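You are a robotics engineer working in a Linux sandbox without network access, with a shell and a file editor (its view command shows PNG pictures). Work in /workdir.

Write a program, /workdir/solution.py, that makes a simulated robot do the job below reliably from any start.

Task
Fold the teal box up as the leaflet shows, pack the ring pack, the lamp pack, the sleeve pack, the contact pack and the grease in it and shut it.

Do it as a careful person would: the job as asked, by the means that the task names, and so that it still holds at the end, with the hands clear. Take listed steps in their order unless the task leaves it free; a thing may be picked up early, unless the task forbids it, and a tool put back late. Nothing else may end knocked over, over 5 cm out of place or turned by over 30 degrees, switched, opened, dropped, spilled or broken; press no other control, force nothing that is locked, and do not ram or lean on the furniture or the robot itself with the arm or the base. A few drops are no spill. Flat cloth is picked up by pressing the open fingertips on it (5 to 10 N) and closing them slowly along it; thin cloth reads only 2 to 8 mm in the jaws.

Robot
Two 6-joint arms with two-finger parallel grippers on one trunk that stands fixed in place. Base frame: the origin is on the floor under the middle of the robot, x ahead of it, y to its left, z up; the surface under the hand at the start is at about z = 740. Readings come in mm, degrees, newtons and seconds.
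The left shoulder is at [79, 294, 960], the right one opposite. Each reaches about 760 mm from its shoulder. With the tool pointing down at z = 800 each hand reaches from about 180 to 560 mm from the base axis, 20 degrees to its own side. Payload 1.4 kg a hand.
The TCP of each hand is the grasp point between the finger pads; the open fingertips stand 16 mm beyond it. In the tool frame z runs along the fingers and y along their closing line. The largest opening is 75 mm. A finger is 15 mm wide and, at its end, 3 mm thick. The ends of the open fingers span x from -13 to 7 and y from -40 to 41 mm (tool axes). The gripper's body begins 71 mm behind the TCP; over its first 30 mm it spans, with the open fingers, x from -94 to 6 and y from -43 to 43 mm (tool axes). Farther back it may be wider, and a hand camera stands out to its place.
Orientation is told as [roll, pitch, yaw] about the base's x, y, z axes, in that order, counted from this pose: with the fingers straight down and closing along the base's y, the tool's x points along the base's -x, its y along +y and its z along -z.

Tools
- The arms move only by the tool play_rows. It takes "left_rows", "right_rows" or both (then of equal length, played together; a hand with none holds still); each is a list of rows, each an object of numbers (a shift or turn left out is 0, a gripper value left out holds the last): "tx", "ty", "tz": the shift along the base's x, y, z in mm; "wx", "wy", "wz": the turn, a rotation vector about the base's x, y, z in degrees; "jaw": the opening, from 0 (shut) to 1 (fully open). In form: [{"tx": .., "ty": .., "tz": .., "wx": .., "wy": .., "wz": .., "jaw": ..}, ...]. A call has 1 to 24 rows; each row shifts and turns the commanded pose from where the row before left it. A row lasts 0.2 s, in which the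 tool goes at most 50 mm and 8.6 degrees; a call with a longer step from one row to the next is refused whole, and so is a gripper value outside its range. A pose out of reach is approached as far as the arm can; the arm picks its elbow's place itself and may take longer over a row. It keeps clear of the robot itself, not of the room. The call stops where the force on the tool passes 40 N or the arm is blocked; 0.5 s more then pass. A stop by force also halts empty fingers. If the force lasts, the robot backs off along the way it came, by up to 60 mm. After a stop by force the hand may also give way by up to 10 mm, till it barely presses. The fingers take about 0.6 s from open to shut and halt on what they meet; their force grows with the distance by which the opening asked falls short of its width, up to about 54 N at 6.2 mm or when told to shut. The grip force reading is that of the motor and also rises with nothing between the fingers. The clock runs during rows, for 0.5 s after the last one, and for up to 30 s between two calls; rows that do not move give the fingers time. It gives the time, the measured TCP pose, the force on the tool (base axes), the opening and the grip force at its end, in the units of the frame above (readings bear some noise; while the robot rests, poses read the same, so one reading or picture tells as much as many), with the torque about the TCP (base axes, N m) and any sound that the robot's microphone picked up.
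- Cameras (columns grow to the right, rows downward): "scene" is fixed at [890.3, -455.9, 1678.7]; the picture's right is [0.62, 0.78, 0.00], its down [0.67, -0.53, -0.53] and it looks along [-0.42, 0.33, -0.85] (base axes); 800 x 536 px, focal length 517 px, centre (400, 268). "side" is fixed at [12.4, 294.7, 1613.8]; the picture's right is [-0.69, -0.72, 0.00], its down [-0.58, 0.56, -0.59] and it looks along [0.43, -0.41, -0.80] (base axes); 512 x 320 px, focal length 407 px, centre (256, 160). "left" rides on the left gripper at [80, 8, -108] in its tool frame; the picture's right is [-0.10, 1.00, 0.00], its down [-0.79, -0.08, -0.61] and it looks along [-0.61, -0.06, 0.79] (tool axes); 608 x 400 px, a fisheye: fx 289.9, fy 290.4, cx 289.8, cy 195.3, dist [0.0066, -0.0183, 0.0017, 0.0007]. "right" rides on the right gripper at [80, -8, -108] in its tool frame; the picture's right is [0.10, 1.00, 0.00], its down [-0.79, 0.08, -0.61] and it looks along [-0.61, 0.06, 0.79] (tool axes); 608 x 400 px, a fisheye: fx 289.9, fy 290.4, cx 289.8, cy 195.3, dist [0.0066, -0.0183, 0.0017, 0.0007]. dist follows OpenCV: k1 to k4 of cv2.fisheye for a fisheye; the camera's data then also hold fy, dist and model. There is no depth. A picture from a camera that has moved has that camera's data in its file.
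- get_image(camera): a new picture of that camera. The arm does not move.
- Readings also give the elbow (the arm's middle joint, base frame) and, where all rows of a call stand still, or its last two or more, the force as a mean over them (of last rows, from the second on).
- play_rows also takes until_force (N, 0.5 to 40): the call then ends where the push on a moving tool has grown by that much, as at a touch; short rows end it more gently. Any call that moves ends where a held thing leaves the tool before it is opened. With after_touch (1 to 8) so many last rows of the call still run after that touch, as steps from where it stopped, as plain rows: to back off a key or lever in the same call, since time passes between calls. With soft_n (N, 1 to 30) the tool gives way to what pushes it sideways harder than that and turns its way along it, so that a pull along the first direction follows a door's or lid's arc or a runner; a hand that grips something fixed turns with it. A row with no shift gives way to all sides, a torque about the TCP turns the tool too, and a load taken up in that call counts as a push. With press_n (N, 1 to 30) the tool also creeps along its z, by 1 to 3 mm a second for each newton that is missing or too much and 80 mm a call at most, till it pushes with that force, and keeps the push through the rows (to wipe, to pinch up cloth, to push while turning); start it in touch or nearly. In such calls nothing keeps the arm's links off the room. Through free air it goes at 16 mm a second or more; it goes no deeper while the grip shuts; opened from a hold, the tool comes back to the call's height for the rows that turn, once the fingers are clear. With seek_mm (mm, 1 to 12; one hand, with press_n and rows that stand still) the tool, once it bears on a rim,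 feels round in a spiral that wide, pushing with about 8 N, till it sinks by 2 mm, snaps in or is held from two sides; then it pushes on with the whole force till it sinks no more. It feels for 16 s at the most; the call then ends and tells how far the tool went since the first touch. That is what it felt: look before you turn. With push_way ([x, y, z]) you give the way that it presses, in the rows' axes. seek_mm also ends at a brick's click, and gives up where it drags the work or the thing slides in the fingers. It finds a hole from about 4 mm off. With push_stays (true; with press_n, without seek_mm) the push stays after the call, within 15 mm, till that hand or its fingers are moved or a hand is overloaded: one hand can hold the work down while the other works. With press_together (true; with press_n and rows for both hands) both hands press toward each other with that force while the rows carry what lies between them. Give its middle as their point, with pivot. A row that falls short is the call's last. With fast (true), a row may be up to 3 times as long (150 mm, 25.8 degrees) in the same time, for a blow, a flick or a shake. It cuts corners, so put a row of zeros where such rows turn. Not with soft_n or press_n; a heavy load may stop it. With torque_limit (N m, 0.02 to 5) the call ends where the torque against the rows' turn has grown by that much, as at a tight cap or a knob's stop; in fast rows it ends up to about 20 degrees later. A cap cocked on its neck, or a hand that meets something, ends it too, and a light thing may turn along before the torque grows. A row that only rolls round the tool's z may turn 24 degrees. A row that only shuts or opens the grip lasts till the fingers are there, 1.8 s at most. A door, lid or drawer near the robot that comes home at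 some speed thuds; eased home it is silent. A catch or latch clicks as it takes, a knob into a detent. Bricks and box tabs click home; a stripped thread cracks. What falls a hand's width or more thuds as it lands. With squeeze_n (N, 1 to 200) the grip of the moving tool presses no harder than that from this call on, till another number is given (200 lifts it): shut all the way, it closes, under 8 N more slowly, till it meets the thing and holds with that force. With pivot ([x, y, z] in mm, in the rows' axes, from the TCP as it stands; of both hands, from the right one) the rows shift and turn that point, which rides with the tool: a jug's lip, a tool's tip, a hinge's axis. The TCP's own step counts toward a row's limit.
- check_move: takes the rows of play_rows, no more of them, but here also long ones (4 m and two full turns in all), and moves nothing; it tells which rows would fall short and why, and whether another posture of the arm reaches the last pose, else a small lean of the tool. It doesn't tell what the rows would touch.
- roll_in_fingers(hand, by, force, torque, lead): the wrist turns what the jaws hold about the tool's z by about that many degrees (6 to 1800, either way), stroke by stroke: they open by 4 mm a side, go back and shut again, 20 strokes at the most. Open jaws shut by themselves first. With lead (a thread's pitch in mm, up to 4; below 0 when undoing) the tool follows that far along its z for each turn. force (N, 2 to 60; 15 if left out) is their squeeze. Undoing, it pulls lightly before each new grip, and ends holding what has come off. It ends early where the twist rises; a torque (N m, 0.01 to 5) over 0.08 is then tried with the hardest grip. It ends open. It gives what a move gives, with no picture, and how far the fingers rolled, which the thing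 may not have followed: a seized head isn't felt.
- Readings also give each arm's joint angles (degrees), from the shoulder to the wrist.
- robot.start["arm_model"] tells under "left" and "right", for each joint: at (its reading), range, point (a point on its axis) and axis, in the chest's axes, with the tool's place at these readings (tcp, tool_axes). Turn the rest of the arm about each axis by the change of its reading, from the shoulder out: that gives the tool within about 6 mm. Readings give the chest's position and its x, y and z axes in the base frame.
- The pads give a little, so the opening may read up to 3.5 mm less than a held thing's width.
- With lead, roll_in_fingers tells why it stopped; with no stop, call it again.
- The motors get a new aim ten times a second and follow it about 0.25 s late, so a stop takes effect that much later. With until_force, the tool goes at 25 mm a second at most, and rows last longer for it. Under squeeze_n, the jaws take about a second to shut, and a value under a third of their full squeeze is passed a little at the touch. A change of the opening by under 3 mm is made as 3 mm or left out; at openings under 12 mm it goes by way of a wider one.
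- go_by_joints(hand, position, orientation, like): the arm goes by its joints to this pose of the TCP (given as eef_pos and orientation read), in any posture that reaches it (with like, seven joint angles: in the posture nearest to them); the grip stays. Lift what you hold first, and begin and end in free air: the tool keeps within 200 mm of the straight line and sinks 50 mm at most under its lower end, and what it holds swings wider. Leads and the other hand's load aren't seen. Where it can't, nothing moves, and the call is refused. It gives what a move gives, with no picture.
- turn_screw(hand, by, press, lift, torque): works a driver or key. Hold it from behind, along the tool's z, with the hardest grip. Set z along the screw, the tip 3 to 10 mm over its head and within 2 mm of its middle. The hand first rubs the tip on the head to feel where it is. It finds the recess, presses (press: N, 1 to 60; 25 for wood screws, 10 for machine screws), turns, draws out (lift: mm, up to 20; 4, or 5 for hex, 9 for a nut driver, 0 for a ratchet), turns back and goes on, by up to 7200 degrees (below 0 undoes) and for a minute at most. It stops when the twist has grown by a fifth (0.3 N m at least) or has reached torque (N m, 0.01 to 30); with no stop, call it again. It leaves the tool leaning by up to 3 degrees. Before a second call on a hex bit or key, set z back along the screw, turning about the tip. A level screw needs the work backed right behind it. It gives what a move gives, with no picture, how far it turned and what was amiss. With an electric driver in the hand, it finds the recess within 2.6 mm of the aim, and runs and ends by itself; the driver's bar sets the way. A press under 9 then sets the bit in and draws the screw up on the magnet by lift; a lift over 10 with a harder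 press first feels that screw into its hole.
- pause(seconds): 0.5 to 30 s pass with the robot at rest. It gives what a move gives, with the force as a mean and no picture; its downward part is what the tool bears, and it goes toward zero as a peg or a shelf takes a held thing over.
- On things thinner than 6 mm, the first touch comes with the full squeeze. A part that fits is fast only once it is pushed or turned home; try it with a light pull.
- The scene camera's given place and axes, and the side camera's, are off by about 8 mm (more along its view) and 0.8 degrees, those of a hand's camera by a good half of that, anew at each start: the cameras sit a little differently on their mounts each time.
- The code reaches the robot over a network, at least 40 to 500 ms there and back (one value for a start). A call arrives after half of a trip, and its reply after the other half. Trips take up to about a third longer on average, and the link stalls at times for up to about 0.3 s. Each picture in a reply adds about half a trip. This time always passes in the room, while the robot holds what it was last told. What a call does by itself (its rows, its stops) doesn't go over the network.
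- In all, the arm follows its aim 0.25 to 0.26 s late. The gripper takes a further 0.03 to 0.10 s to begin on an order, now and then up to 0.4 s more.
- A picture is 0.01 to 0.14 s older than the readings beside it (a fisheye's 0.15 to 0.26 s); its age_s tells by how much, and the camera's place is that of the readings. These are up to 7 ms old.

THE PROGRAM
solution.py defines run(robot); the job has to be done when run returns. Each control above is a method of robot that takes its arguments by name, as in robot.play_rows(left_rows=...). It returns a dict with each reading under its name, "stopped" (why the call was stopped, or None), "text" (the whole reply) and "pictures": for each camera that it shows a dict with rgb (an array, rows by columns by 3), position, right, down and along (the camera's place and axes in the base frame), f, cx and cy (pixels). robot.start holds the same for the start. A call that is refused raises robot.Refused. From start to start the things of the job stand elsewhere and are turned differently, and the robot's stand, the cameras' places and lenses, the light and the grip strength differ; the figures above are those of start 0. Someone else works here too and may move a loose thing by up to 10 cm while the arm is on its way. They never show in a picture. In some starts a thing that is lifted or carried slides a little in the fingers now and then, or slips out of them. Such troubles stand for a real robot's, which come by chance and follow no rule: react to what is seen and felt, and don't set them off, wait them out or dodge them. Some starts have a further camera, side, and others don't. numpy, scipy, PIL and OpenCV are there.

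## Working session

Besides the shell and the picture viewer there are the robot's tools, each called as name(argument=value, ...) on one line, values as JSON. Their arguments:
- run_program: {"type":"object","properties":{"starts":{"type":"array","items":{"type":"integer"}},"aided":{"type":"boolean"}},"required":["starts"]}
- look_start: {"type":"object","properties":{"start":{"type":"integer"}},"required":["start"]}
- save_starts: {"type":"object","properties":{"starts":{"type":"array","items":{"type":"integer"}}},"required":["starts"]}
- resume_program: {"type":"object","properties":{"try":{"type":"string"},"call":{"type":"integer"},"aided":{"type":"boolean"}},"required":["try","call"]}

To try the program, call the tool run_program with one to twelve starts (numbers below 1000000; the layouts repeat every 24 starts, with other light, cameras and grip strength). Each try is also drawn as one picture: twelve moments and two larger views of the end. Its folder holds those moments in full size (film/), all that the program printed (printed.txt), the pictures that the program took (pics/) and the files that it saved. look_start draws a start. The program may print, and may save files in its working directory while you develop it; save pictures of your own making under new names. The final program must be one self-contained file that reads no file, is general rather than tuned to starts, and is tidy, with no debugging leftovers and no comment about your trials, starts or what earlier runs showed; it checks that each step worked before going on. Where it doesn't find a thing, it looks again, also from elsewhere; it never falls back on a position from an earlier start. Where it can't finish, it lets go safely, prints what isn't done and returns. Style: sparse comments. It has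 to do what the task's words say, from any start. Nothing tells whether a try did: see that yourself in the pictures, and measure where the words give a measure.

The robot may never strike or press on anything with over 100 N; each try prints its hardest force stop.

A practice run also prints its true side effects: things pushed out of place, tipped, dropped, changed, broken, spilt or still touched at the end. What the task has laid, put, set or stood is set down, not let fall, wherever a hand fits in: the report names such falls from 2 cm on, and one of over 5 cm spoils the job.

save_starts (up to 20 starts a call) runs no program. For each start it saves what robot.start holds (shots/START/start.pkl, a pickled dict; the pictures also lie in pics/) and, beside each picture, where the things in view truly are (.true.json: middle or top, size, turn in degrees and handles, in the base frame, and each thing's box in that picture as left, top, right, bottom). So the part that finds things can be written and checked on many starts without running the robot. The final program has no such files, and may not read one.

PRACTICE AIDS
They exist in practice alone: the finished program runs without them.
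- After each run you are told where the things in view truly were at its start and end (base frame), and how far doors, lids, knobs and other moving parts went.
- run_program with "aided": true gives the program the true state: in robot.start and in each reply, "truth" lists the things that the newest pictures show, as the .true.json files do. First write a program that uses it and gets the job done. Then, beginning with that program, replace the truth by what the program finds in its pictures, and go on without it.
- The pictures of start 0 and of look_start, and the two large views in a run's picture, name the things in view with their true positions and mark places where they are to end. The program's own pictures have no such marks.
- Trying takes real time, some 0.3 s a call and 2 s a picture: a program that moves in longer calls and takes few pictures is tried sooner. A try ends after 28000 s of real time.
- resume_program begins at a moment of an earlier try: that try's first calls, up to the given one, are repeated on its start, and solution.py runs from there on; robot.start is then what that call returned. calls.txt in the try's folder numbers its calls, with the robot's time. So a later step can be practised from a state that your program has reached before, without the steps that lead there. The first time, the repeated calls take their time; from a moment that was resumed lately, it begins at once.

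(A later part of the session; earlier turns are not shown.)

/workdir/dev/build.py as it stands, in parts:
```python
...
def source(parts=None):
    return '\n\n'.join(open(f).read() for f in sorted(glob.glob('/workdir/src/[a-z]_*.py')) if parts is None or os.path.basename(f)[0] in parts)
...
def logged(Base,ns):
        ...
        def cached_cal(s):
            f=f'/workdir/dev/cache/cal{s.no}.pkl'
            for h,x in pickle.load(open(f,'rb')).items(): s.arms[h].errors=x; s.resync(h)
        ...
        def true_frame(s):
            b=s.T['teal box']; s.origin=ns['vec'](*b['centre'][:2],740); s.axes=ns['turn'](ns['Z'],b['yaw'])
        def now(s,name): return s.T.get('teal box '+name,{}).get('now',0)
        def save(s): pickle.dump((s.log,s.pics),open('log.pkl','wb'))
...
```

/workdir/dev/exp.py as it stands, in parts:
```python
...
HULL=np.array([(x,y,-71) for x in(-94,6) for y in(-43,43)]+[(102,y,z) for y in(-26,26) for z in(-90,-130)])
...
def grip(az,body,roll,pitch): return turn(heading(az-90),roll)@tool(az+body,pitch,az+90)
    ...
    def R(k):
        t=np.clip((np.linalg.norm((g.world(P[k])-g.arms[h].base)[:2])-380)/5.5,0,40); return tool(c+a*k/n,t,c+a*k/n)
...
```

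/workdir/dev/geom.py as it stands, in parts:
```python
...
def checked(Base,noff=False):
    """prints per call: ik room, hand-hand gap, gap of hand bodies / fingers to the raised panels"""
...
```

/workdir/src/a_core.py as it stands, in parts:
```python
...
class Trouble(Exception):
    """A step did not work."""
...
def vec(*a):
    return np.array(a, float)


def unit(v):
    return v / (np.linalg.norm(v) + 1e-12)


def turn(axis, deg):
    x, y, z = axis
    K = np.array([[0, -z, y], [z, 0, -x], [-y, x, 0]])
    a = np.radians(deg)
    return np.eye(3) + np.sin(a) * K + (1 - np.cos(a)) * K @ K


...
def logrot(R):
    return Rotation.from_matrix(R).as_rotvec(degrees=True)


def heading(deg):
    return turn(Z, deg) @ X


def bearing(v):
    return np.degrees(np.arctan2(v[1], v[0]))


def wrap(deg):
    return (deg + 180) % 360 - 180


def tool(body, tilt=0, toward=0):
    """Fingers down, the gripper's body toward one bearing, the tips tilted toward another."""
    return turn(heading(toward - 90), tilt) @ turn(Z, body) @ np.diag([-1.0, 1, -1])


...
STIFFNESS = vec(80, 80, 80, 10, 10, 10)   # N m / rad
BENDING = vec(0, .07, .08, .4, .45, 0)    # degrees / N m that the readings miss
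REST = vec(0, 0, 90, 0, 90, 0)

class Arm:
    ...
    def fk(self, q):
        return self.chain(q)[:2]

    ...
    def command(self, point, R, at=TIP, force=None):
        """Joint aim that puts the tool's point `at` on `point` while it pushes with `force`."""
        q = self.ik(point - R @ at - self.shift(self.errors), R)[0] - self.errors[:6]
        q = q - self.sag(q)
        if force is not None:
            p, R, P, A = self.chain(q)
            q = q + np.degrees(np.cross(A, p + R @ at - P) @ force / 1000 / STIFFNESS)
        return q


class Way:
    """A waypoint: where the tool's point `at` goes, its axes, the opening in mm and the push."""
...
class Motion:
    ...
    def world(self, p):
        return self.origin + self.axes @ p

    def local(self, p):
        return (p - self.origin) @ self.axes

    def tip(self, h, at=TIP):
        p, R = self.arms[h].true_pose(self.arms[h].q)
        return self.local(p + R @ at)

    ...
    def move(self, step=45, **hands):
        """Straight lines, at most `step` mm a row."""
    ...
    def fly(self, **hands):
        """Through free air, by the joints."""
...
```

View /workdir/view/a.png

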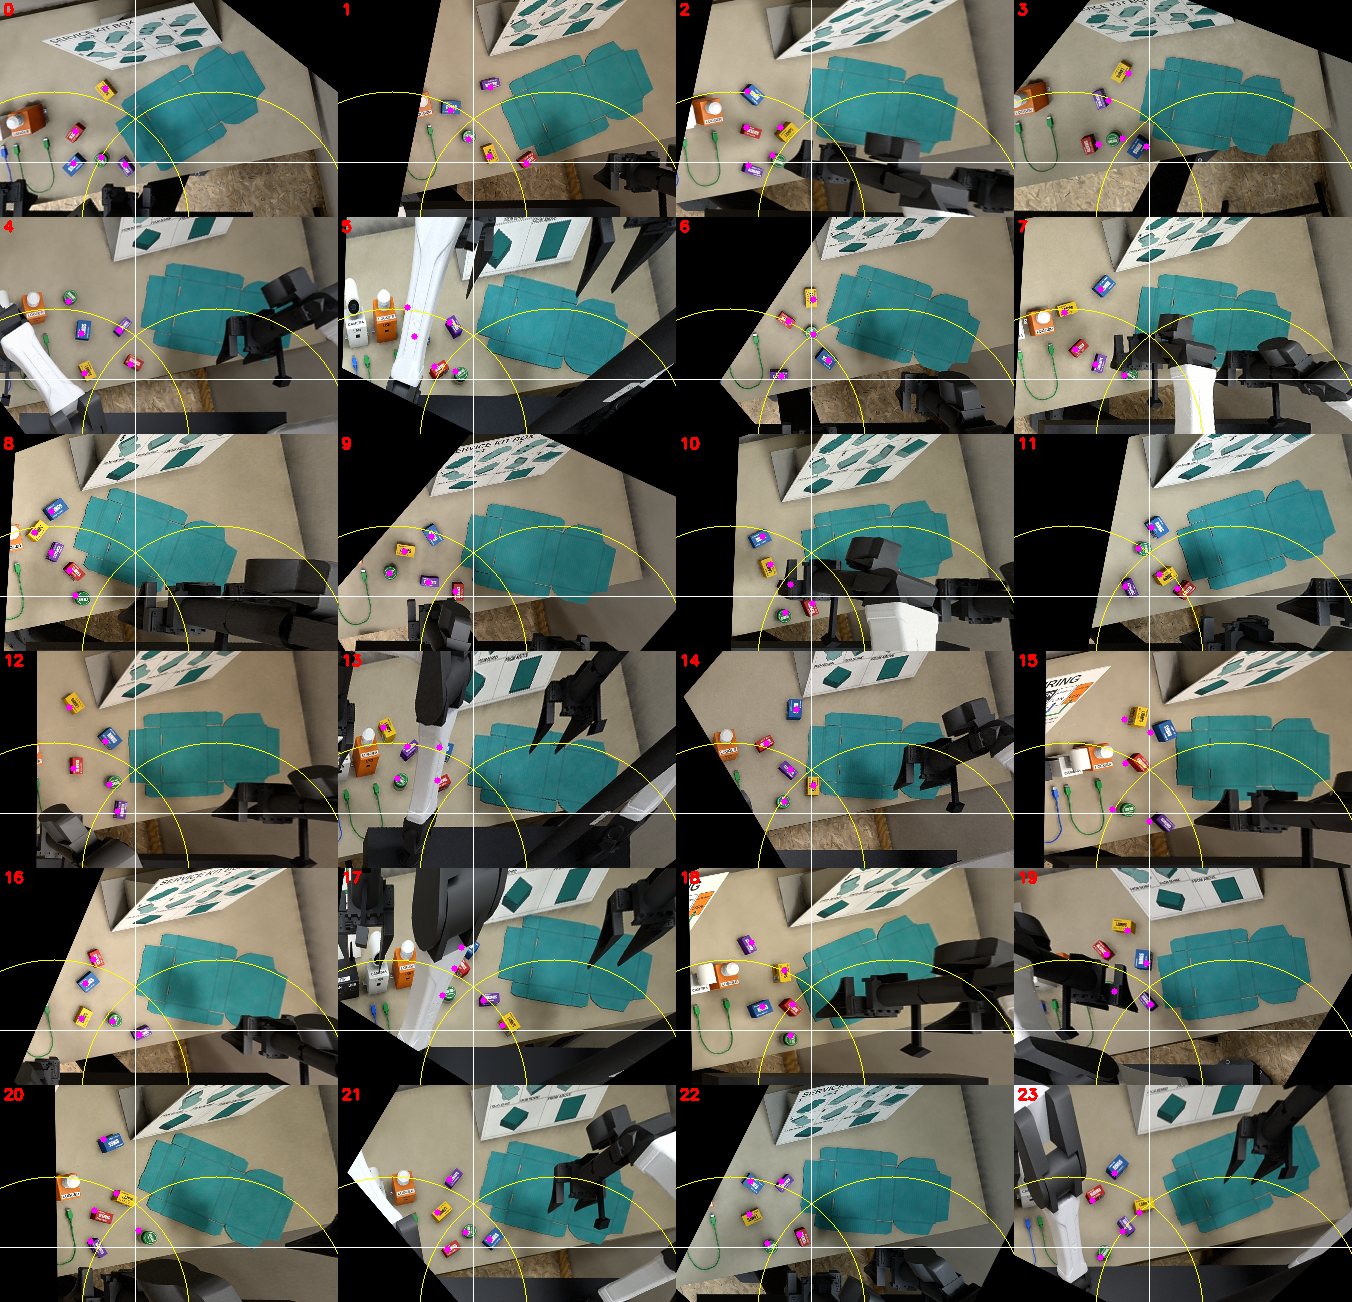

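```bash
cd /workdir/dev; cat > t.py <<'E'
import build,geom; from geom import *
exec(build.source('a')); exec(open('exp.py').read())
g=checked(Motion)()
def ease(g,h,way):
    a=g.arms[h]; R=g.axes@way.R; p=g.world(way.point); F=g.axes@way.force
    aim=a.fk(a.command(p,R,way.at,F)); tcp=p-R@way.at
    return min(a.ik(*aim)[1],a.ik(tcp,R)[1]-3,(HULL@R[2]).min()+tcp[2]-TABLE-12)
def plan(g,h,Hs,az,top):
    u=heading(az); best=(-999,)
    for H in Hs:
        for body in(90,-90):
            sg=-np.sign(body); pin=H-u*15
            e=lambda roll,w,n,p:ease(g,h,Way(pin,grip(az,body,roll,p),w,-Z*n,TIP-Y*sg*w/2))-.2*abs(p)
            a=max((min(e(-6,75,0,p),e(15,70,22,p)),p) for p in range(-24,25,8))
            if a[0]<best[0]: continue
            b=max((min(e(top,60,14,p),e(top,10,14,p)),p) for p in range(-24,25,8))
            best=max(best,(round(min(a[0],b[0])),int(H[1]),body,a[1],b[1]))
    return best
for yaw in(145,160,175,190):
  for y in(-130,-200,-270):
    o=f'{yaw} y{y}'
    for x in(390,430,470):
        g.put(x,y,yaw); o+=f' | x{x} '+' '.join(str(plan(g,'right',[vec(101.5*s,v,1.5) for v in(-55,0,55)],90-90*s,40)[0]) for s in(1,-1))
    print(o)
E
time python3 t.py
```

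```text
145 y-130 | x390 22 32 | x430 24 32 | x470 25 25
145 y-200 | x390 23 32 | x430 25 29 | x470 23 21
145 y-270 | x390 23 31 | x430 22 23 | x470 15 13
160 y-130 | x390 18 31 | x430 19 22 | x470 14 2
160 y-200 | x390 18 23 | x430 16 20 | x470 12 8
160 y-270 | x390 18 23 | x430 14 12 | x470 6 -3
175 y-130 | x390 16 19 | x430 11 7 | x470 4 -13
175 y-200 | x390 15 19 | x430 9 6 | x470 3 -14
175 y-270 | x390 14 18 | x430 6 3 | x470 1 -17
190 y-130 | x390 10 9 | x430 4 -11 | x470 -6 -30
190 y-200 | x390 9 13 | x430 4 -5 | x470 -4 -24
190 y-270 | x390 12 16 | x430 6 1 | x470 0 -18
real	0m12.765s
user	0m12.500s
sys	0m0.286s
```

```bash
cd /workdir
cat > src/f_fold.py <<'E'
# ---------------------------------------------------------------- folding

HULL = np.array([(x, y, -71) for x in (-94, 6) for y in (-43, 43)] + [(102, y, z) for y in (-26, 26) for z in (-90, -130)])
SIDES = {1: "right side", -1: "left side"}


def finger(side, jaw):
    return TIP + Y * side * jaw / 2


def landing(p, R=None):
    return [Way(p + Z * 14, R), Way(p + Z * 7), Way(p + Z), Way(p - Z * 4)]


def astride(out, body, roll, pitch):
    """Jaws closing along bearing `out`; roll lifts the outer finger, pitch leans along the crease."""
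    return turn(heading(out - 90), roll) @ tool(out + body, pitch, out + 90)


class Folder(Motion):
    def go(self, **args):
        if not self.move(**args):
            raise Trouble("a move was stopped")

    def radial(self, h, p):
        d = (self.world(p) - self.arms[h].base) @ self.axes
        return bearing(d), np.hypot(d[0], d[1])

    def lean(self, h, p, body=0):
        a, r = self.radial(h, p)
        return tool(a + body, np.clip((r - 350) / 6.5, -8, 42), a)

    def ease(self, h, way):
        """Room of a waypoint to the joints' limits and to the table."""
        arm, R, p = self.arms[h], self.axes @ way.R, self.world(way.point)
        aim = arm.fk(arm.command(p, R, way.at, None if way.force is None else self.axes @ way.force))
        tcp = p - R @ way.at
        return min(arm.ik(*aim)[1], arm.ik(tcp, R)[1] - 3, (HULL @ R[2]).min() + tcp[2] - TABLE - 12)

    def park(self, *hands):
        self.fly(**{h: [Way(self.local(vec(330, -330 * self.arms[h].sign, 920)),
                            self.axes.T @ tool(20 * self.arms[h].sign), at=TIP)] for h in hands})

    def offset(self, goal, yaw):
        return self.local(vec(*goal, TABLE)), wrap(yaw - bearing(self.axes[:, 0]))

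    def drag(self, points, shift, spin, press=9, gain=1.25):
        """Slides the flat blank under the fingertips."""
        n = int(np.linalg.norm(shift) / 20 + abs(spin) / 5) + 2
        self.fly(**{h: [Way(p + Z * 50, self.lean(h, p), 0, at=TIP)] for h, p in points.items()})
        ways = {}
        for h, p in points.items():
            P = [turn(Z, spin * gain * k / n) @ p + shift * gain * k / n for k in range(n + 1)]
            ways[h] = landing(p) + [Way(p, force=-Z * press)]
            ways[h] += [Way(b, self.lean(h, b), force=unit(b - a) * (.4 * press + 1.5) - Z * press) for a, b in zip(P, P[1:])]
            ways[h] += [Way(force=-Z * press), Way(), Way(P[-1] + Z * 25), Way(P[-1] + Z * 70)]
        self.go(**ways)

    def plan_pinch(self, h, hinges, out, gap, top):
        best = (-np.inf,)
        for hinge in hinges:
            for body in (90, -90):
                def room(pitch, *stages):
                    return min(self.ease(h, Way(hinge - heading(out) * gap, astride(out, body, roll, pitch), None,
                                                -Z * press, finger(np.sign(body), jaw)))
                               for roll, jaw, press in stages) - .3 * abs(pitch)
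                low = max((room(p, (-6, 75, 0), (15, 70, 22)), p) for p in range(-24, 25, 6))
                high = max((room(p, (top, 60, 14), (top, 10, 14)) - .1 * abs(p - low[1]), p) for p in range(-24, 25, 6))
                best = max(best, (min(low[0], high[0]), tuple(hinge), body, low[1], high[1]))
        return best

    def pinch(self, h, hinges, out, length, angle, top=42):
        """One fingertip holds the panel down while the other takes the flap's edge up and over."""
        reach = length * np.cos(np.radians(angle))
        gap = min(68 - reach, 45)
        _, hinge, body, low, high = self.plan_pinch(h, hinges, out, gap, top)
        u = heading(out)
        pin = hinge - u * gap + Z * 1.5
        flat = angle < 8
        first = -6 if flat else 0

        def way(roll, span, jaw, press=None):
            press = np.interp(roll, (15, top), (self.N, 15)) if press is None else press
            push = u * np.interp(roll, (10, 35), (self.push, 0)) * press
            R = astride(out, body, roll, np.interp(roll, (15, top), (low, high)))
            return Way(pin, R, jaw, -Z * press - push, finger(np.sign(body), span))

        above = way(first, 75, 75, 0)
        self.fly(**{h: [Way(pin + Z * 80, above.R, 75, at=above.at)]})
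        self.go(**{h: landing(pin + Z * 4 * flat) + [way(first, 75, 75, 8), way(first, 75, 75)]}, step=25)
        span = gap + reach
        self.go(**{h: [way(first, 72, 66), way(first, span, span - gap + 2)]}, squeeze_n=self.S)
        span = min(self.read[h + "_opening"], span + 4)
        rolls = np.linspace(first, top, 9)[1:]
        for part in (rolls[:2], rolls[2:4], rolls[4:]):
            self.go(**{h: [way(a, span - (a - first) * (.15 if flat else .35), reach + 2 - (a - first) * (.15 if flat else .35)) for a in part]})
        if not flat:
            self.go(**{h: [way(top, w, w) for w in np.linspace(self.read[h + "_opening"], 6, 8)]}, squeeze_n=16)
        self.go(**{h: [way(top, w, w, 10) for w in np.linspace(self.read[h + "_opening"], 75, 4)[1:]]
                   + [way(a, 75, 75, 8) for a in np.linspace(top, 5, 6)[1:]] + [Way(pin), Way(pin + Z * 25), Way(pin + Z * 90)]})
E
cat > dev/stub.py <<'E'
import sys; sys.path.insert(0,'/workdir/dev')
import build; exec(build.source('af'))
G=build.logged(Folder,globals())
def bring(g,goal,yaw):
    for i in range(3):
        g.true_frame(); d,a=g.offset(goal,yaw)
        if np.linalg.norm(d)<15 and abs(a)<4: break
        g.drag({'left':vec(70,-170,3),'right':vec(-50,130,3)},d,a)
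    g.park('left')
E
cat > solution.py <<'E'
exec(open('/workdir/dev/stub.py').read())
def run(robot):
    g=G(robot); g.cached_cal(); g.N=22; g.push=.12; g.S={80:12,56:14,104:10}[g.no]
    try:
        bring(g,(455,-200),150)
        for s in(-1,1):
            for i in range(3):
                g.true_frame(); a=g.now(SIDES[s])
                if a>78 or (i==2 and a<8): break
                g.pinch('right',[vec(101.5*s,y,1.5) for y in ((0,28,55) if s<0 else (-55,-28))],90-90*s,53.5,a)
    except Trouble: pass
    finally: g.save()
E
cd dev; cat > t.py <<'E'
import build,geom; from geom import *
exec(build.source('af'))
g=checked(Folder)(); g.N=22; g.push=.12; g.S=12
g.put(505,21,161); g.drag({'left':vec(70,-170,3),'right':vec(-50,130,3)},*g.offset((455,-200),150)); g.park('left'); g.put(455,-200,150); g.quiet=True
for s in(-1,1):
  for a in(0,22,74):
    H=[vec(101.5*s,y,1.5) for y in ((0,28,55) if s<0 else (-55,-28))]; print(g.plan_pinch('right',H,90-90*s,15,42)); g.pinch('right',H,90-90*s,53.5,a)
print(g.robot.t)
E
python3 t.py
```

```text
drag  t=2 room 25 gap 999 body 121 rtable
go  t=8 room 34 gap 999 body 21 ltable
go  t=9 room 30 gap 999 body 70 ltable
park  t=12 room 22 gap 999 body 132 ltable
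(np.float64(18.89473830533858), (np.float64(-101.5), np.float64(55.0), np.float64(1.5)), 90, 24, 0)
go  t=18 room 24 gap 999 body 6 rtable
go  t=20 room 34 gap 999 body 6 rtable
go  t=25 room 32 gap 999 body 13 rtable
(np.float64(18.89473830533858), (np.float64(-101.5), np.float64(55.0), np.float64(1.5)), 90, 24, 0)
go  t=33 room 38 gap 999 body 14 rtable
go  t=34 room 49 gap 999 body 14 rtable
go  t=38 room 31 gap 999 body 10 rtable
go  t=41 room 29 gap 999 body 1 rtable
(np.float64(18.89473830533858), (np.float64(-101.5), np.float64(55.0), np.float64(1.5)), 90, 24, 0)
go  t=55 room 28 gap 999 body 1 rtable
go  t=57 room 31 gap 999 body 1 rtable
(np.float64(13.204324337389021), (np.float64(101.5), np.float64(-28.0), np.float64(1.5)), -90, -6, -18)
(np.float64(13.204324337389021), (np.float64(101.5), np.float64(-28.0), np.float64(1.5)), -90, -6, -18)
go  t=84 room 31 gap 999 body 14 rtable
go  t=87 room 30 gap 999 body 3 rtable
(np.float64(13.204324337389021), (np.float64(101.5), np.float64(-28.0), np.float64(1.5)), -90, -6, -18)
go  t=99 room 20 gap 999 body -8 rtable
go  t=102 room 20 gap 999 body -8 rtable
105.19999999999996
```

run_program(starts=[56,80,104], aided=true)

```text
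start 56: the program ran to its end; ended at 26 s after 11 calls; force stops 0; side effects: none; picture: runs/025_start56/film.png
truly, at the start (base frame, mm): teal box middle [505.0, 21.0, 741.0], turned 161.0 degrees; ring pack middle [612.0, 309.0, 750.0], turned -54.0 degrees; teal box inside top [505.0, 19.0, 743.0], turned 161.0 degrees; lamp pack middle [536.0, 373.0, 751.0], turned -38.0 degrees; sleeve pack middle [393.0, 244.0, 750.0], turned -137.0 degrees; contact pack middle [462.0, 310.0, 749.0], turned 155.0 degrees; grease middle [301.0, 219.0, 750.0], turned -89.0 degrees; teal box right back ear middle [347.0, -43.0, 741.0], turned to 0.0 degrees (shut 90.0, open 0.0); teal box right side middle [384.0, 63.0, 741.0], turned to 0.0 degrees (shut 90.0, open 0.0); teal box right lid wing middle [320.0, -152.0, 741.0], turned to 0.0 degrees (shut 90.0, open 0.0); teal box right front ear middle [422.0, 169.0, 741.0], turned to -0.0 degrees (shut 90.0, open 0.0); green patch lead middle [287.0, 473.0, 743.0]; green patch plug middle [405.0, 439.0, 745.0], turned -78.0 degrees; teal box back wall middle [468.0, -86.0, 741.0], turned to -0.0 degrees (shut 90.0, open 0.0); teal box lid middle [432.0, -188.0, 741.0], turned to 0.0 degrees (shut 90.0, open 0.0); teal box front wall middle [543.0, 128.0, 741.0], turned to -0.0 degrees (shut 90.0, open 0.0)
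truly, at the end (base frame, mm): teal box middle [462.0, -197.0, 742.0], turned 149.0 degrees; ring pack middle [612.0, 309.0, 750.0], turned -54.0 degrees; teal box inside top [461.0, -199.0, 743.0], turned 149.0 degrees; lamp pack middle [536.0, 373.0, 751.0], turned -38.0 degrees; sleeve pack middle [393.0, 244.0, 750.0], turned -137.0 degrees; contact pack middle [462.0, 310.0, 749.0], turned 155.0 degrees; grease middle [301.0, 219.0, 750.0], turned -89.0 degrees; teal box left back ear middle [514.0, -359.0, 743.0], turned to 0.0 degrees (shut 90.0, open 0.0); teal box left side middle [572.0, -263.0, 743.0], turned to 2.5 degrees (shut 90.0, open 0.0); teal box back wall middle [403.0, -294.0, 741.0], turned to -0.0 degrees (shut 90.0, open 0.0); teal box left lid wing middle [447.0, -450.0, 742.0], turned to 0.1 degrees (shut 90.0, open 0.0); teal box left front ear middle [629.0, -166.0, 743.0], turned to 0.1 degrees (shut 90.0, open 0.0); teal box lid middle [348.0, -387.0, 741.0], turned to -0.0 degrees (shut 90.0, open 0.0); teal box front wall middle [520.0, -100.0, 742.0], turned to 0.0 degrees (shut 90.0, open 0.0); green patch plug middle [405.0, 439.0, 745.0], turned -78.0 degrees; teal box wall top middle [535.0, -74.0, 742.0], turned to -0.0 degrees (shut 90.0, open 0.0)
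truly, parts that move: teal box right back ear turns from 90 (shut) to 0 (open) degrees: 0 at the start, 0 to 0 on the way, 0 at the end; teal box right side turns from 90 (shut) to 0 (open) degrees: 0 at the start, 0 to 0 on the way, 0 at the end; teal box right lid wing turns from 90 (shut) to 0 (open) degrees: 0 at the start, 0 to 0.1 on the way, 0.1 at the end; teal box right front ear turns from 90 (shut) to 0 (open) degrees: -0 at the start, -0 to 0.1 on the way, 0.1 at the end; teal box back wall turns from 90 (shut) to 0 (open) degrees: -0 at the start, -0 to -0 on the way, -0 at the end; teal box lid turns from 90 (shut) to 0 (open) degrees: 0 at the start, 0 to 0 on the way, -0 at the end; teal box front wall turns from 90 (shut) to 0 (open) degrees: -0 at the start, -0 to -0 on the way, 0 at the end; teal box left back ear turns from 90 (shut) to 0 (open) degrees: 0 at the start, 0 to 0 on the way, 0 at the end

start 80: the program ran to its end; ended at 29 s after 11 calls; force stops 0; side effects: none; picture: runs/025_start80/film.png
truly, at the start (base frame, mm): teal box middle [505.0, 21.0, 741.0], turned 161.0 degrees; ring pack middle [612.0, 309.0, 750.0], turned -54.0 degrees; teal box inside top [505.0, 19.0, 743.0], turned 161.0 degrees; lamp pack middle [536.0, 373.0, 751.0], turned -38.0 degrees; sleeve pack middle [393.0, 244.0, 750.0], turned -137.0 degrees; contact pack middle [462.0, 310.0, 749.0], turned 155.0 degrees; grease middle [301.0, 219.0, 750.0], turned -89.0 degrees; teal box right back ear middle [347.0, -43.0, 741.0], turned to 0.0 degrees (shut 90.0, open 0.0); teal box right side middle [384.0, 63.0, 741.0], turned to 0.0 degrees (shut 90.0, open 0.0); teal box right lid wing middle [320.0, -152.0, 741.0], turned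 to 0.0 degrees (shut 90.0, open 0.0); teal box back wall middle [468.0, -86.0, 741.0], turned to -0.0 degrees (shut 90.0, open 0.0); teal box right front ear middle [422.0, 169.0, 741.0], turned to -0.0 degrees (shut 90.0, open 0.0); teal box lid middle [432.0, -188.0, 741.0], turned to 0.0 degrees (shut 90.0, open 0.0); green patch lead middle [287.0, 473.0, 743.0]; green patch plug middle [405.0, 439.0, 745.0], turned -78.0 degrees; teal box front wall middle [543.0, 128.0, 741.0], turned to -0.0 degrees (shut 90.0, open 0.0)
truly, at the end (base frame, mm): teal box middle [460.0, -198.0, 742.0], turned 149.0 degrees; ring pack middle [612.0, 309.0, 750.0], turned -54.0 degrees; teal box inside top [459.0, -200.0, 743.0], turned 149.0 degrees; lamp pack middle [536.0, 373.0, 751.0], turned -38.0 degrees; sleeve pack middle [393.0, 244.0, 750.0], turned -137.0 degrees; contact pack middle [462.0, 310.0, 749.0], turned 155.0 degrees; grease middle [301.0, 219.0, 750.0], turned -89.0 degrees; teal box left back ear middle [511.0, -361.0, 742.0], turned to 0.0 degrees (shut 90.0, open 0.0); teal box left side middle [570.0, -265.0, 742.0], turned to 0.5 degrees (shut 90.0, open 0.0); teal box back wall middle [401.0, -295.0, 742.0], turned to -0.0 degrees (shut 90.0, open 0.0); teal box left lid wing middle [444.0, -451.0, 742.0], turned to 0.1 degrees (shut 90.0, open 0.0); teal box left front ear middle [628.0, -168.0, 742.0], turned to 0.0 degrees (shut 90.0, open 0.0); teal box lid middle [345.0, -387.0, 741.0], turned to 0.0 degrees (shut 90.0, open 0.0); teal box front wall middle [519.0, -101.0, 742.0], turned to 0.0 degrees (shut 90.0, open 0.0); green patch plug middle [405.0, 439.0, 745.0], turned -78.0 degrees; teal box wall top middle [534.0, -76.0, 742.0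], turned to -0.0 degrees (shut 90.0, open 0.0)
truly, parts that move: teal box right back ear turns from 90 (shut) to 0 (open) degrees: 0 at the start, 0 to 0 on the way, 0 at the end; teal box right side turns from 90 (shut) to 0 (open) degrees: 0 at the start, 0 to 0 on the way, 0 at the end; teal box right lid wing turns from 90 (shut) to 0 (open) degrees: 0 at the start, 0 to 0.1 on the way, 0.1 at the end; teal box back wall turns from 90 (shut) to 0 (open) degrees: -0 at the start, -0 to -0 on the way, -0 at the end; teal box right front ear turns from 90 (shut) to 0 (open) degrees: -0 at the start, -0 to -0 on the way, 0 at the end; teal box lid turns from 90 (shut) to 0 (open) degrees: 0 at the start, 0 to 0 on the way, 0 at the end; teal box front wall turns from 90 (shut) to 0 (open) degrees: -0 at the start, -0 to -0 on the way, 0 at the end; teal box inner wall turns from 90 (shut) to 0 (open) degrees: -0 at the start, -0 to 0.1 on the way, 0 at the end

start 104: the program ran to its end; ended at 24 s after 9 calls; force stops 0; side effects: none; picture: runs/025_start104/film.png
truly, at the start (base frame, mm): teal box middle [505.0, 21.0, 741.0], turned 161.0 degrees; ring pack middle [612.0, 309.0, 750.0], turned -54.0 degrees; teal box inside top [505.0, 19.0, 743.0], turned 161.0 degrees; lamp pack middle [536.0, 373.0, 751.0], turned -38.0 degrees; sleeve pack middle [393.0, 244.0, 750.0], turned -137.0 degrees; contact pack middle [462.0, 310.0, 749.0], turned 155.0 degrees; grease middle [301.0, 219.0, 750.0], turned -89.0 degrees; teal box right back ear middle [347.0, -43.0, 741.0], turned to 0.0 degrees (shut 90.0, open 0.0); teal box right side middle [384.0, 63.0, 741.0], turned to 0.0 degrees (shut 90.0, open 0.0); teal box right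 lid wing middle [320.0, -152.0, 741.0], turned to 0.0 degrees (shut 90.0, open 0.0); green patch plug middle [405.0, 439.0, 745.0], turned -78.0 degrees; teal box right front ear middle [422.0, 169.0, 741.0], turned to -0.0 degrees (shut 90.0, open 0.0); teal box back wall middle [468.0, -86.0, 741.0], turned to -0.0 degrees (shut 90.0, open 0.0); green patch lead middle [287.0, 473.0, 743.0]; teal box lid middle [432.0, -188.0, 741.0], turned to 0.0 degrees (shut 90.0, open 0.0); green patch plug middle [382.0, 551.0, 745.0], turned -78.0 degrees
truly, at the end (base frame, mm): teal box middle [466.0, -189.0, 742.0], turned 148.0 degrees; ring pack middle [612.0, 309.0, 750.0], turned -54.0 degrees; teal box inside top [465.0, -190.0, 743.0], turned 148.0 degrees; lamp pack middle [536.0, 373.0, 751.0], turned -38.0 degrees; sleeve pack middle [393.0, 244.0, 750.0], turned -137.0 degrees; contact pack middle [462.0, 310.0, 749.0], turned 155.0 degrees; grease middle [301.0, 219.0, 750.0], turned -89.0 degrees; teal box left back ear middle [516.0, -352.0, 743.0], turned to 0.0 degrees (shut 90.0, open 0.0); teal box left side middle [575.0, -256.0, 743.0], turned to 3.0 degrees (shut 90.0, open 0.0); teal box back wall middle [407.0, -285.0, 741.0], turned to -0.0 degrees (shut 90.0, open 0.0); teal box left lid wing middle [449.0, -442.0, 742.0], turned to 0.1 degrees (shut 90.0, open 0.0); teal box left front ear middle [634.0, -160.0, 743.0], turned to 0.0 degrees (shut 90.0, open 0.0); teal box lid middle [350.0, -378.0, 741.0], turned to 0.0 degrees (shut 90.0, open 0.0); teal box front wall middle [525.0, -92.0, 742.0], turned to 0.0 degrees (shut 90.0, open 0.0); green patch plug middle [405.0, 439.0, 745.0], turned -78.0 degrees; teal box wall top middle [541.0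, -67.0, 742.0], turned to 0.2 degrees (shut 90.0, open 0.0)
truly, parts that move: teal box right back ear turns from 90 (shut) to 0 (open) degrees: 0 at the start, 0 to 0 on the way, 0 at the end; teal box right side turns from 90 (shut) to 0 (open) degrees: 0 at the start, 0 to 0 on the way, 0 at the end; teal box right lid wing turns from 90 (shut) to 0 (open) degrees: 0 at the start, 0 to 0.1 on the way, 0.1 at the end; teal box right front ear turns from 90 (shut) to 0 (open) degrees: -0 at the start, -0 to -0 on the way, 0 at the end; teal box back wall turns from 90 (shut) to 0 (open) degrees: -0 at the start, -0 to -0 on the way, -0 at the end; teal box lid turns from 90 (shut) to 0 (open) degrees: 0 at the start, 0 to 0 on the way, 0 at the end; teal box inner wall turns from 90 (shut) to 0 (open) degrees: -0 at the start, -0 to 0.1 on the way, 0.1 at the end; teal box wall top turns from 90 (shut) to 0 (open) degrees: -0 at the start, -0 to 0.2 on the way, 0.2 at the end
```

```bash
cd /workdir; for d in runs/025*; do echo $d; cat $d/out.txt | cut -c1-220; done
```

```text
runs/025_start104
#1 drag t=2 l[74 -174 53] e[4 -4 0] F[6 0 1] o0/41 r[-50 127 56] e[0 -3 3] F[-1 -2 2] o0/40 | 505,21,161 
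#2 go t=8 l[0 96 4] e[3 -3 -69] F[-8 3 -2] o0/41 r[-48 420 3] e[0 1 -70] F[-5 -1 -2] o0/41 | 462,-188,148 
#3 go t=10 l[1 98 67] e[4 -1 -6] F[6 -3 -1] o0/41 r[-47 420 72] e[2 1 -1] F[2 0 -1] o0/41 | 462,-188,148 
#4 park t=13 l[384 -370 177] e[-2 -1 -3] F[-3 -2 -1] o0/41 | 462,-188,148 
#5 pinch t=16 r[-89 56 84] e[-2 1 1] F[-2 -1 0] o75/0 | 462,-188,148 
#6 go t=19 r[-88 62 0] e[-1 7 -3] F[5 1 21] o75/0 | 462,-188,148 
#7 go t=20 r[-92 61 -2] e[-5 6 -5] F[-3 -1 21] o62/6 | 464,-189,148 
#8 go t=22 r[-92 61 -3] e[-5 6 -6] F[-9 -1 20] o60/7 | 465,-189,148 L=13
#9 go t=24 stopped in row 2 (right hand): the arm was blocked (hand on something outside); the commanded pose is now the measured one ['stops so far: 1'] r[-102 53 6] e[-15 -2 3] F[-1 -1 0] o51/0 | 466,-189,148 L=3
runs/025_start56
#1 drag t=2 l[72 -171 55] e[2 -1 2] F[-5 -1 -1] o0/40 r[-51 128 57] e[-1 -2 4] F[0 -2 1] o0/40 | 505,21,161 
#2 go t=8 l[1 99 0] e[4 -1 -73] F[6 -3 1] o0/40 r[-49 414 4] e[-1 -6 -69] F[-2 -2 0] o0/40 | 466,-173,149 
#3 go t=8 l[-3 100 69] e[0 1 -4] F[1 0 -2] o0/40 r[-48 417 70] e[1 -3 -3] F[-1 -1 -2] o0/41 | 466,-173,149 
#4 drag t=10 l[70 -171 47] e[0 -1 -6] F[0 0 -1] o0/40 r[-51 130 54] e[-1 0 1] F[1 0 1] o0/40 | 466,-173,149 
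#5 go t=13 l[65 -132 73] e[-3 0 0] F[0 -1 -3] o0/40 r[-59 167 73] e[-1 2 0] F[1 0 -1] o0/40 | 457,-195,149 
#6 park t=16 l[377 -384 180] e[-2 1 0] F[-4 -2 0] o0/40 | 457,-195,149 
#7 pinch t=18 r[-89 55 84] e[-2 0 1] F[-6 -1 0] o75/0 | 457,-195,149 
#8 go t=21 r[-88 63 -1] e[-1 8 -4] F[0 0 24] o74/0 | 457,-195,149 
#9 go t=23 r[-92 60 -2] e[-5 5 -5] F[-7 -2 21] o58/10 | 461,-197,149 
#10 go t=24 r[-95 61 -2] e[-8 6 -5] F[-9 -1 19] o57/10 | 461,-197,149 L=13
#11 go t=26 stopped in row 2 (right hand): the arm was blocked (hand on something outside); the commanded pose is now the measured one ['stops so far: 1'] r[-108 54 8] e[-21 -1 5] F[1 0 1] o52/0 | 462,-197,149 L=2
runs/025_start80
#1 drag t=2 l[72 -170 54] e[2 0 1] F[6 1 1] o0/42 r[-49 128 56] e[1 -2 3] F[-5 -4 0] o0/42 | 505,21,161 
#2 go t=8 l[-2 99 3] e[2 -1 -70] F[-8 2 -1] o0/42 r[-48 415 4] e[0 -5 -69] F[-1 -1 0] o0/42 | 467,-182,149 
#3 go t=9 l[-2 98 67] e[1 -1 -6] F[1 0 -1] o0/43 r[-49 416 72] e[-1 -4 -1] F[-1 -1 -2] o0/42 | 467,-182,149 
#4 drag t=11 l[72 -170 49] e[2 0 -4] F[-6 0 -1] o0/42 r[-52 130 56] e[-2 0 3] F[5 2 0] o0/42 | 467,-182,149 
#5 go t=14 l[75 -144 67] e[0 -3 -6] F[-1 0 -2] o0/42 r[-52 156 72] e[-1 0 -1] F[1 1 0] o0/42 | 456,-197,149 
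#6 park t=17 l[376 -388 178] e[-4 -1 -2] F[-2 1 -2] o0/42 | 456,-197,149 
#7 pinch t=20 r[-88 56 84] e[-1 1 1] F[1 0 2] o75/0 | 456,-197,149 
#8 go t=23 r[-89 60 1] e[-2 5 -2] F[3 0 22] o74/0 | 456,-197,149 
#9 go t=25 r[-95 61 -1] e[-8 6 -4] F[2 1 22] o56/4 | 459,-198,149 
#10 go t=27 r[-95 59 -2] e[-8 4 -5] F[-7 -1 18] o52/0 | 459,-198,149 
#11 go t=28 stopped in row 2 (right hand): the arm was blocked (hand on something outside); the commanded pose is now the measured one ['stops so far: 1'] r[-108 52 9] e[-21 -3 6] F[0 0 0] o53/0 | 460,-198,149 
```

```bash
cd /workdir/dev; cat > t.py <<'E'
import build,geom; from geom import *
exec(build.source('af')); np.set_printoptions(precision=0,suppress=True)
g=checked(Folder)()
def show(tag,h,p,R,at,F):
    a=g.arms[h]; p=g.world(p); R=g.axes@R; F=g.axes@F
    q0=a.command(p,R,at); q1=a.command(p,R,at,F); p0,R0=a.fk(q0); p1,R1=a.fk(q1)
    print(tag,'dp',p1-p0,round(np.linalg.norm(p1-p0)),'rot',round(np.linalg.norm(logrot(R1@R0.T))),'dq',q1-q0,'q',q0)
def pin(tag,hinge,out,body,roll,pitch,w,N,push):
    u=heading(out); show(tag,'right',vec(*hinge)-u*15,astride(out,body,roll,pitch),finger(np.sign(body),w),-Z*N-u*N*push)
g.put(457,-195,149)
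for r in(-6,6,12,18): pin(f'025 roll{r}',(-101.5,55,1.5),180,90,r,np.interp(r,(15,42),(24,0)),58,22,.12*np.interp(r,(10,35),(1,0)))
g.put(395,-108,158)
for r in(-6,12,24,45): pin(f'024 ok roll{r}',(-101.5,55,1.5),180,90,r,np.interp(r,(15,45),(20,-15)),65,22,.15*np.interp(r,(10,35),(1,0)))
g.put(423,-102,159)
for r in(12,32,45): pin(f'023 ok roll{r}',(101.5,0,1.5),0,-90,r,np.interp(r,(20,45),(0,-20)),65,22,.3)
E
python3 t.py; grep -h -B3 -A1 blocked ../runs/01[5-9]*/out.txt ../runs/020*/out.txt | cut -c1-250; python3 - <<'E'
import pickle
log,_=pickle.load(open('/workdir/runs/025_start80/log.pkl','rb')); print(log[-1]['text'])
E
```

```text
025 roll-6 dp [-61.  -7. -67.] 91 rot 13 dq [ 0.  7.  4.  2.  5. -1.] q [ -5.  54.  76.  43.  66. -61.]
025 roll6 dp [-94.  -1. -69.] 116 rot 20 dq [ 0.  7.  4.  8.  3. -0.] q [ -3.  45.  94.  23.  72. -60.]
025 roll12 dp [-107.    1.  -72.] 129 rot 22 dq [ 0.  7.  5. 11.  1.  0.] q [ -1.  41. 102.  14.  75. -60.]
025 roll18 dp [-113.    1.  -74.] 135 rot 24 dq [ 0.  7.  5. 12. -0.  1.] q [  1.  38. 107.   7.  81. -59.]
024 ok roll-6 dp [-57. -17. -58.] 83 rot 12 dq [ 1.  7.  4.  1.  4. -1.] q [  9.  49.  87.  38.  70. -57.]
024 ok roll12 dp [-100.  -19.  -62.] 119 rot 21 dq [ 1.  7.  5. 10. -0.  1.] q [ 14.  36. 109.  12.  80. -55.]
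024 ok roll24 dp [-92. -16. -65.] 114 rot 20 dq [ 0.  6.  4.  9. -6.  2.] q [ 21.  35. 113.   6.  99. -51.]
024 ok roll45 dp [-50.   8. -80.] 94 rot 17 dq [  0.   6.   3.   0. -16.   5.] q [ 34.  48. 101.  16. 135. -34.]
023 ok roll12 dp [ 26. -10. -44.] 52 rot 6 dq [ -2.   5.   2. -10.   4.  -3.] q [ 41.  44.  94.  46.  79. -28.]
023 ok roll32 dp [ 50. -21. -58.] 80 rot 15 dq [ -2.   5.   1. -14.  11.  -4.] q [ 31.  49.  88.  55.  59. -38.]
023 ok roll45 dp [ 55. -31. -72.] 96 rot 20 dq [ -2.   5.   1. -16.  15.  -4.] q [ 24.  53.  86.  59.  44. -44.]
#3 drag t=8 l[90 -3 3] e[-6 -11 0] F[-2 -3 5] o0/42 r[1 356 3] e[-1 -5 0] F[-2 -3 4] o0/41 | 426,-83,171 
#4 drag t=10 l[95 4 98] e[-1 -4 -5] F[-6 2 -1] o0/42 r[6 360 100] e[4 0 -3] F[0 -1 -4] o0/41 | 426,-83,171 
#5 hold t=13 l[1 -64 95] e[1 -2 2] F[3 -2 1] o0/41 | 426,-83,171 
#6 hold t=18 stopped in row 17 (left hand): the arm was blocked (hand on something outside); the commanded pose is now the measured one ['stops so far: 1'] l[-8 -65 6] e[-8 -3 3] F[-1 1 -2] o0/41 | 427,-83,170 
room 11.415666669503992
--
#3 drag t=9 l[87 -9 2] e[-9 -17 -1] F[-4 -6 12] o0/42 r[6 354 3] e[4 -7 0] F[-3 -7 12] o0/42 | 427,-82,171 
#4 drag t=11 l[96 2 101] e[0 -6 -2] F[-6 1 -1] o0/42 r[4 360 100] e[2 -1 -3] F[0 1 -5] o0/43 | 426,-83,171 
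#5 hold t=14 l[2 -65 93] e[2 -3 0] F[3 -2 0] o0/42 | 426,-83,171 
#6 hold t=19 stopped in row 17 (left hand): the arm was blocked (hand on something outside); the commanded pose is now the measured one ['stops so far: 1'] l[-7 -64 6] e[-7 -2 3] F[-3 3 -1] o0/42 | 427,-84,171 
room 12.371271870700525
time: 28.5
left_eef_pos: [334.1, 328.0, 935.8]
left_orientation: [-3.0, 2.8, -20.6]
left_ft_force: [-0.3, -0.9, -0.7]
left_ft_torque: [0.0, -0.02, 0.0]
left_opening: 0.0
left_finger_force: 42.7
left_joint angles: [-3.1, 13.8, 0.0, 99.8, 70.2, 88.4, -23.7]
left_elbow: [143.0, 304.0, 1215.9]
right_eef_pos: [530.6, -313.1, 781.4]
right_orientation: [-26.8, -22.8, 65.0]
right_ft_force: [-0.1, 0.2, 0.1]
right_ft_torque: [0.01, -0.08, -0.01]
right_opening: 53.1
right_finger_force: 0.1
right_joint angles: [0.4, 35.9, 0.0, 112.6, -2.6, 83.2, -56.9]
right_elbow: [235.1, -299.0, 1173.9]
right joints allow a turn about the tool's z of: [180.0, -60.0]
chest position: [0.0, 0.0, 960.1]
chest axes: [[1.0, 0.0, 0.0], [0.0, 1.0, 0.0], [0.0, 0.0, 1.0]]
stops so far: 1
stopped in row 2 (right hand): the arm was blocked (hand on something outside); the commanded pose is now the measured one
```

```bash
cd /workdir
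python3 - <<'E'
import re
s=open('src/a_core.py').read()
s=s.replace("""            q = q + np.degrees(np.cross(A, p + R @ at - P) @ force / 1000 / STIFFNESS)
""","""            give = np.degrees(np.cross(A, p + R @ at - P) @ force / 1000 / STIFFNESS)
            q = q + give * min(1, MOST_GIVE / (np.linalg.norm(self.fk(q + give)[0] - p) + 1e-9))
""").replace("REST = vec(","MOST_GIVE = 100.0                         # mm; much more counts as a blocked arm\nREST = vec(")
open('src/a_core.py','w').write(s)
s=open('src/f_fold.py').read()
s=s[:s.index("    def plan_pinch")]+'''    def plan_pinch(self, h, hinges, out, gap, top):
        best = (-np.inf,)
        for hinge in hinges:
            for body in (90, -90):
                def room(pitch, *stages):
                    return min(20, *(self.ease(h, Way(hinge - heading(out) * gap, astride(out, body, roll, pitch), None,
                                                      -Z * press, finger(np.sign(body), jaw)))
                                     for roll, jaw, press in stages)) - .4 * abs(pitch)
                low = max((room(p, (-7, 75, 0), (15, 70, 20)), p) for p in range(-24, 25, 4))
                high = max((room(p, (top, 60, 14), (top, 10, 14)) - .1 * abs(p - low[1]), p) for p in range(-24, 25, 4))
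                best = max(best, (min(low[0], high[0] + 5), tuple(hinge), body, low[1], high[1]))
        return best

    def pinch(self, h, hinges, out, length, angle, top=42):
        """One fingertip holds the panel down while the other takes the flap's edge up and over."""
        reach = length * np.cos(np.radians(angle))
        gap = min(68 - reach, 45)
        _, hinge, body, low, high = self.plan_pinch(h, hinges, out, gap, top)
        u = heading(out)
        pin = hinge - u * gap + Z * 1.5
        flat = angle < 8
        first = -5 if flat else 1

        def way(roll, span, jaw, press=None):
            press = np.interp(roll, (15, top), (self.N, 15)) if press is None else press
            push = u * np.interp(roll, (10, 35), (self.push, 0)) * press
            R = astride(out, body, roll, np.interp(roll, (15, top), (low, high)))
            return Way(pin, R, jaw, -Z * press - push, finger(np.sign(body), span))

        inner, outer = finger(np.sign(body), 75), finger(-np.sign(body), 75)
        if flat:
            p = hinge + u * (length + 9) - Z * 1.5
            self.fly(**{h: [Way(p + Z * 80, astride(out, body, -8, low), 75, at=outer)]})
            self.go(**{h: landing(p) + [Way(p - u * k, force=-Z * 3 - u * 2) for k in (0, 7, 14, 21)]})
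            pin = self.tip(h, inner) * [1, 1, 0] + Z * 3
            gap = 75 - length
            self.go(**{h: [way(-6, 75, 75, 6), way(first, 75, 75), way(first, 75, 66)]}, step=25, squeeze_n=self.S)
        else:
            self.fly(**{h: [Way(pin + Z * 80, way(first, 75, 75).R, 75, at=inner)]})
            self.go(**{h: landing(pin) + [way(first, 75, 75, 8), way(first, 75, 75), way(first, gap + reach, gap + reach - 8)]},
                    step=25, squeeze_n=self.S)
        span, rate = min(self.read[h + "_opening"], gap + reach + 4), .2 if flat else .35
        rolls = np.linspace(first, top, 9)[1:]
        for part in (rolls[:2], rolls[2:4], rolls[4:]):
            self.go(**{h: [way(a, span - (a - first) * rate, span - 12 - (a - first) * rate) for a in part]})
        if not flat:
            self.go(**{h: [way(top, w, w) for w in np.linspace(self.read[h + "_opening"], 6, 8)]}, squeeze_n=16)
        self.go(**{h: [way(top, w, w, 10) for w in np.linspace(self.read[h + "_opening"], 75, 4)[1:]]
                   + [way(a, 75, 75, 8) for a in np.linspace(top, 5, 6)[1:]] + [Way(pin), Way(pin + Z * 25), Way(pin + Z * 90)]})
'''
open('src/f_fold.py','w').write(s)
E
cat > solution.py <<'E'
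exec(open('/workdir/dev/stub.py').read())
def run(robot):
    g=G(robot); g.cached_cal(); g.N=20; g.push=.15; g.S={80:12,56:14,104:10}[g.no]
    try:
        bring(g,(440,-200),150)
        for s in(-1,1):
            for i in range(3):
                g.true_frame(); a=g.now(SIDES[s])
                if a>78 or (i==2 and a<8): break
                H=[vec(101.5*s,y,1.5) for y in ((0,28,55) if s<0 else (-55,-28))]; print(g.plan_pinch('right',H,90-90*s,15,42)[2:])
                g.pinch('right',H,90-90*s,53.5,a)
    except Trouble: pass
    finally: g.save()
E
```

```text
(no output)
```

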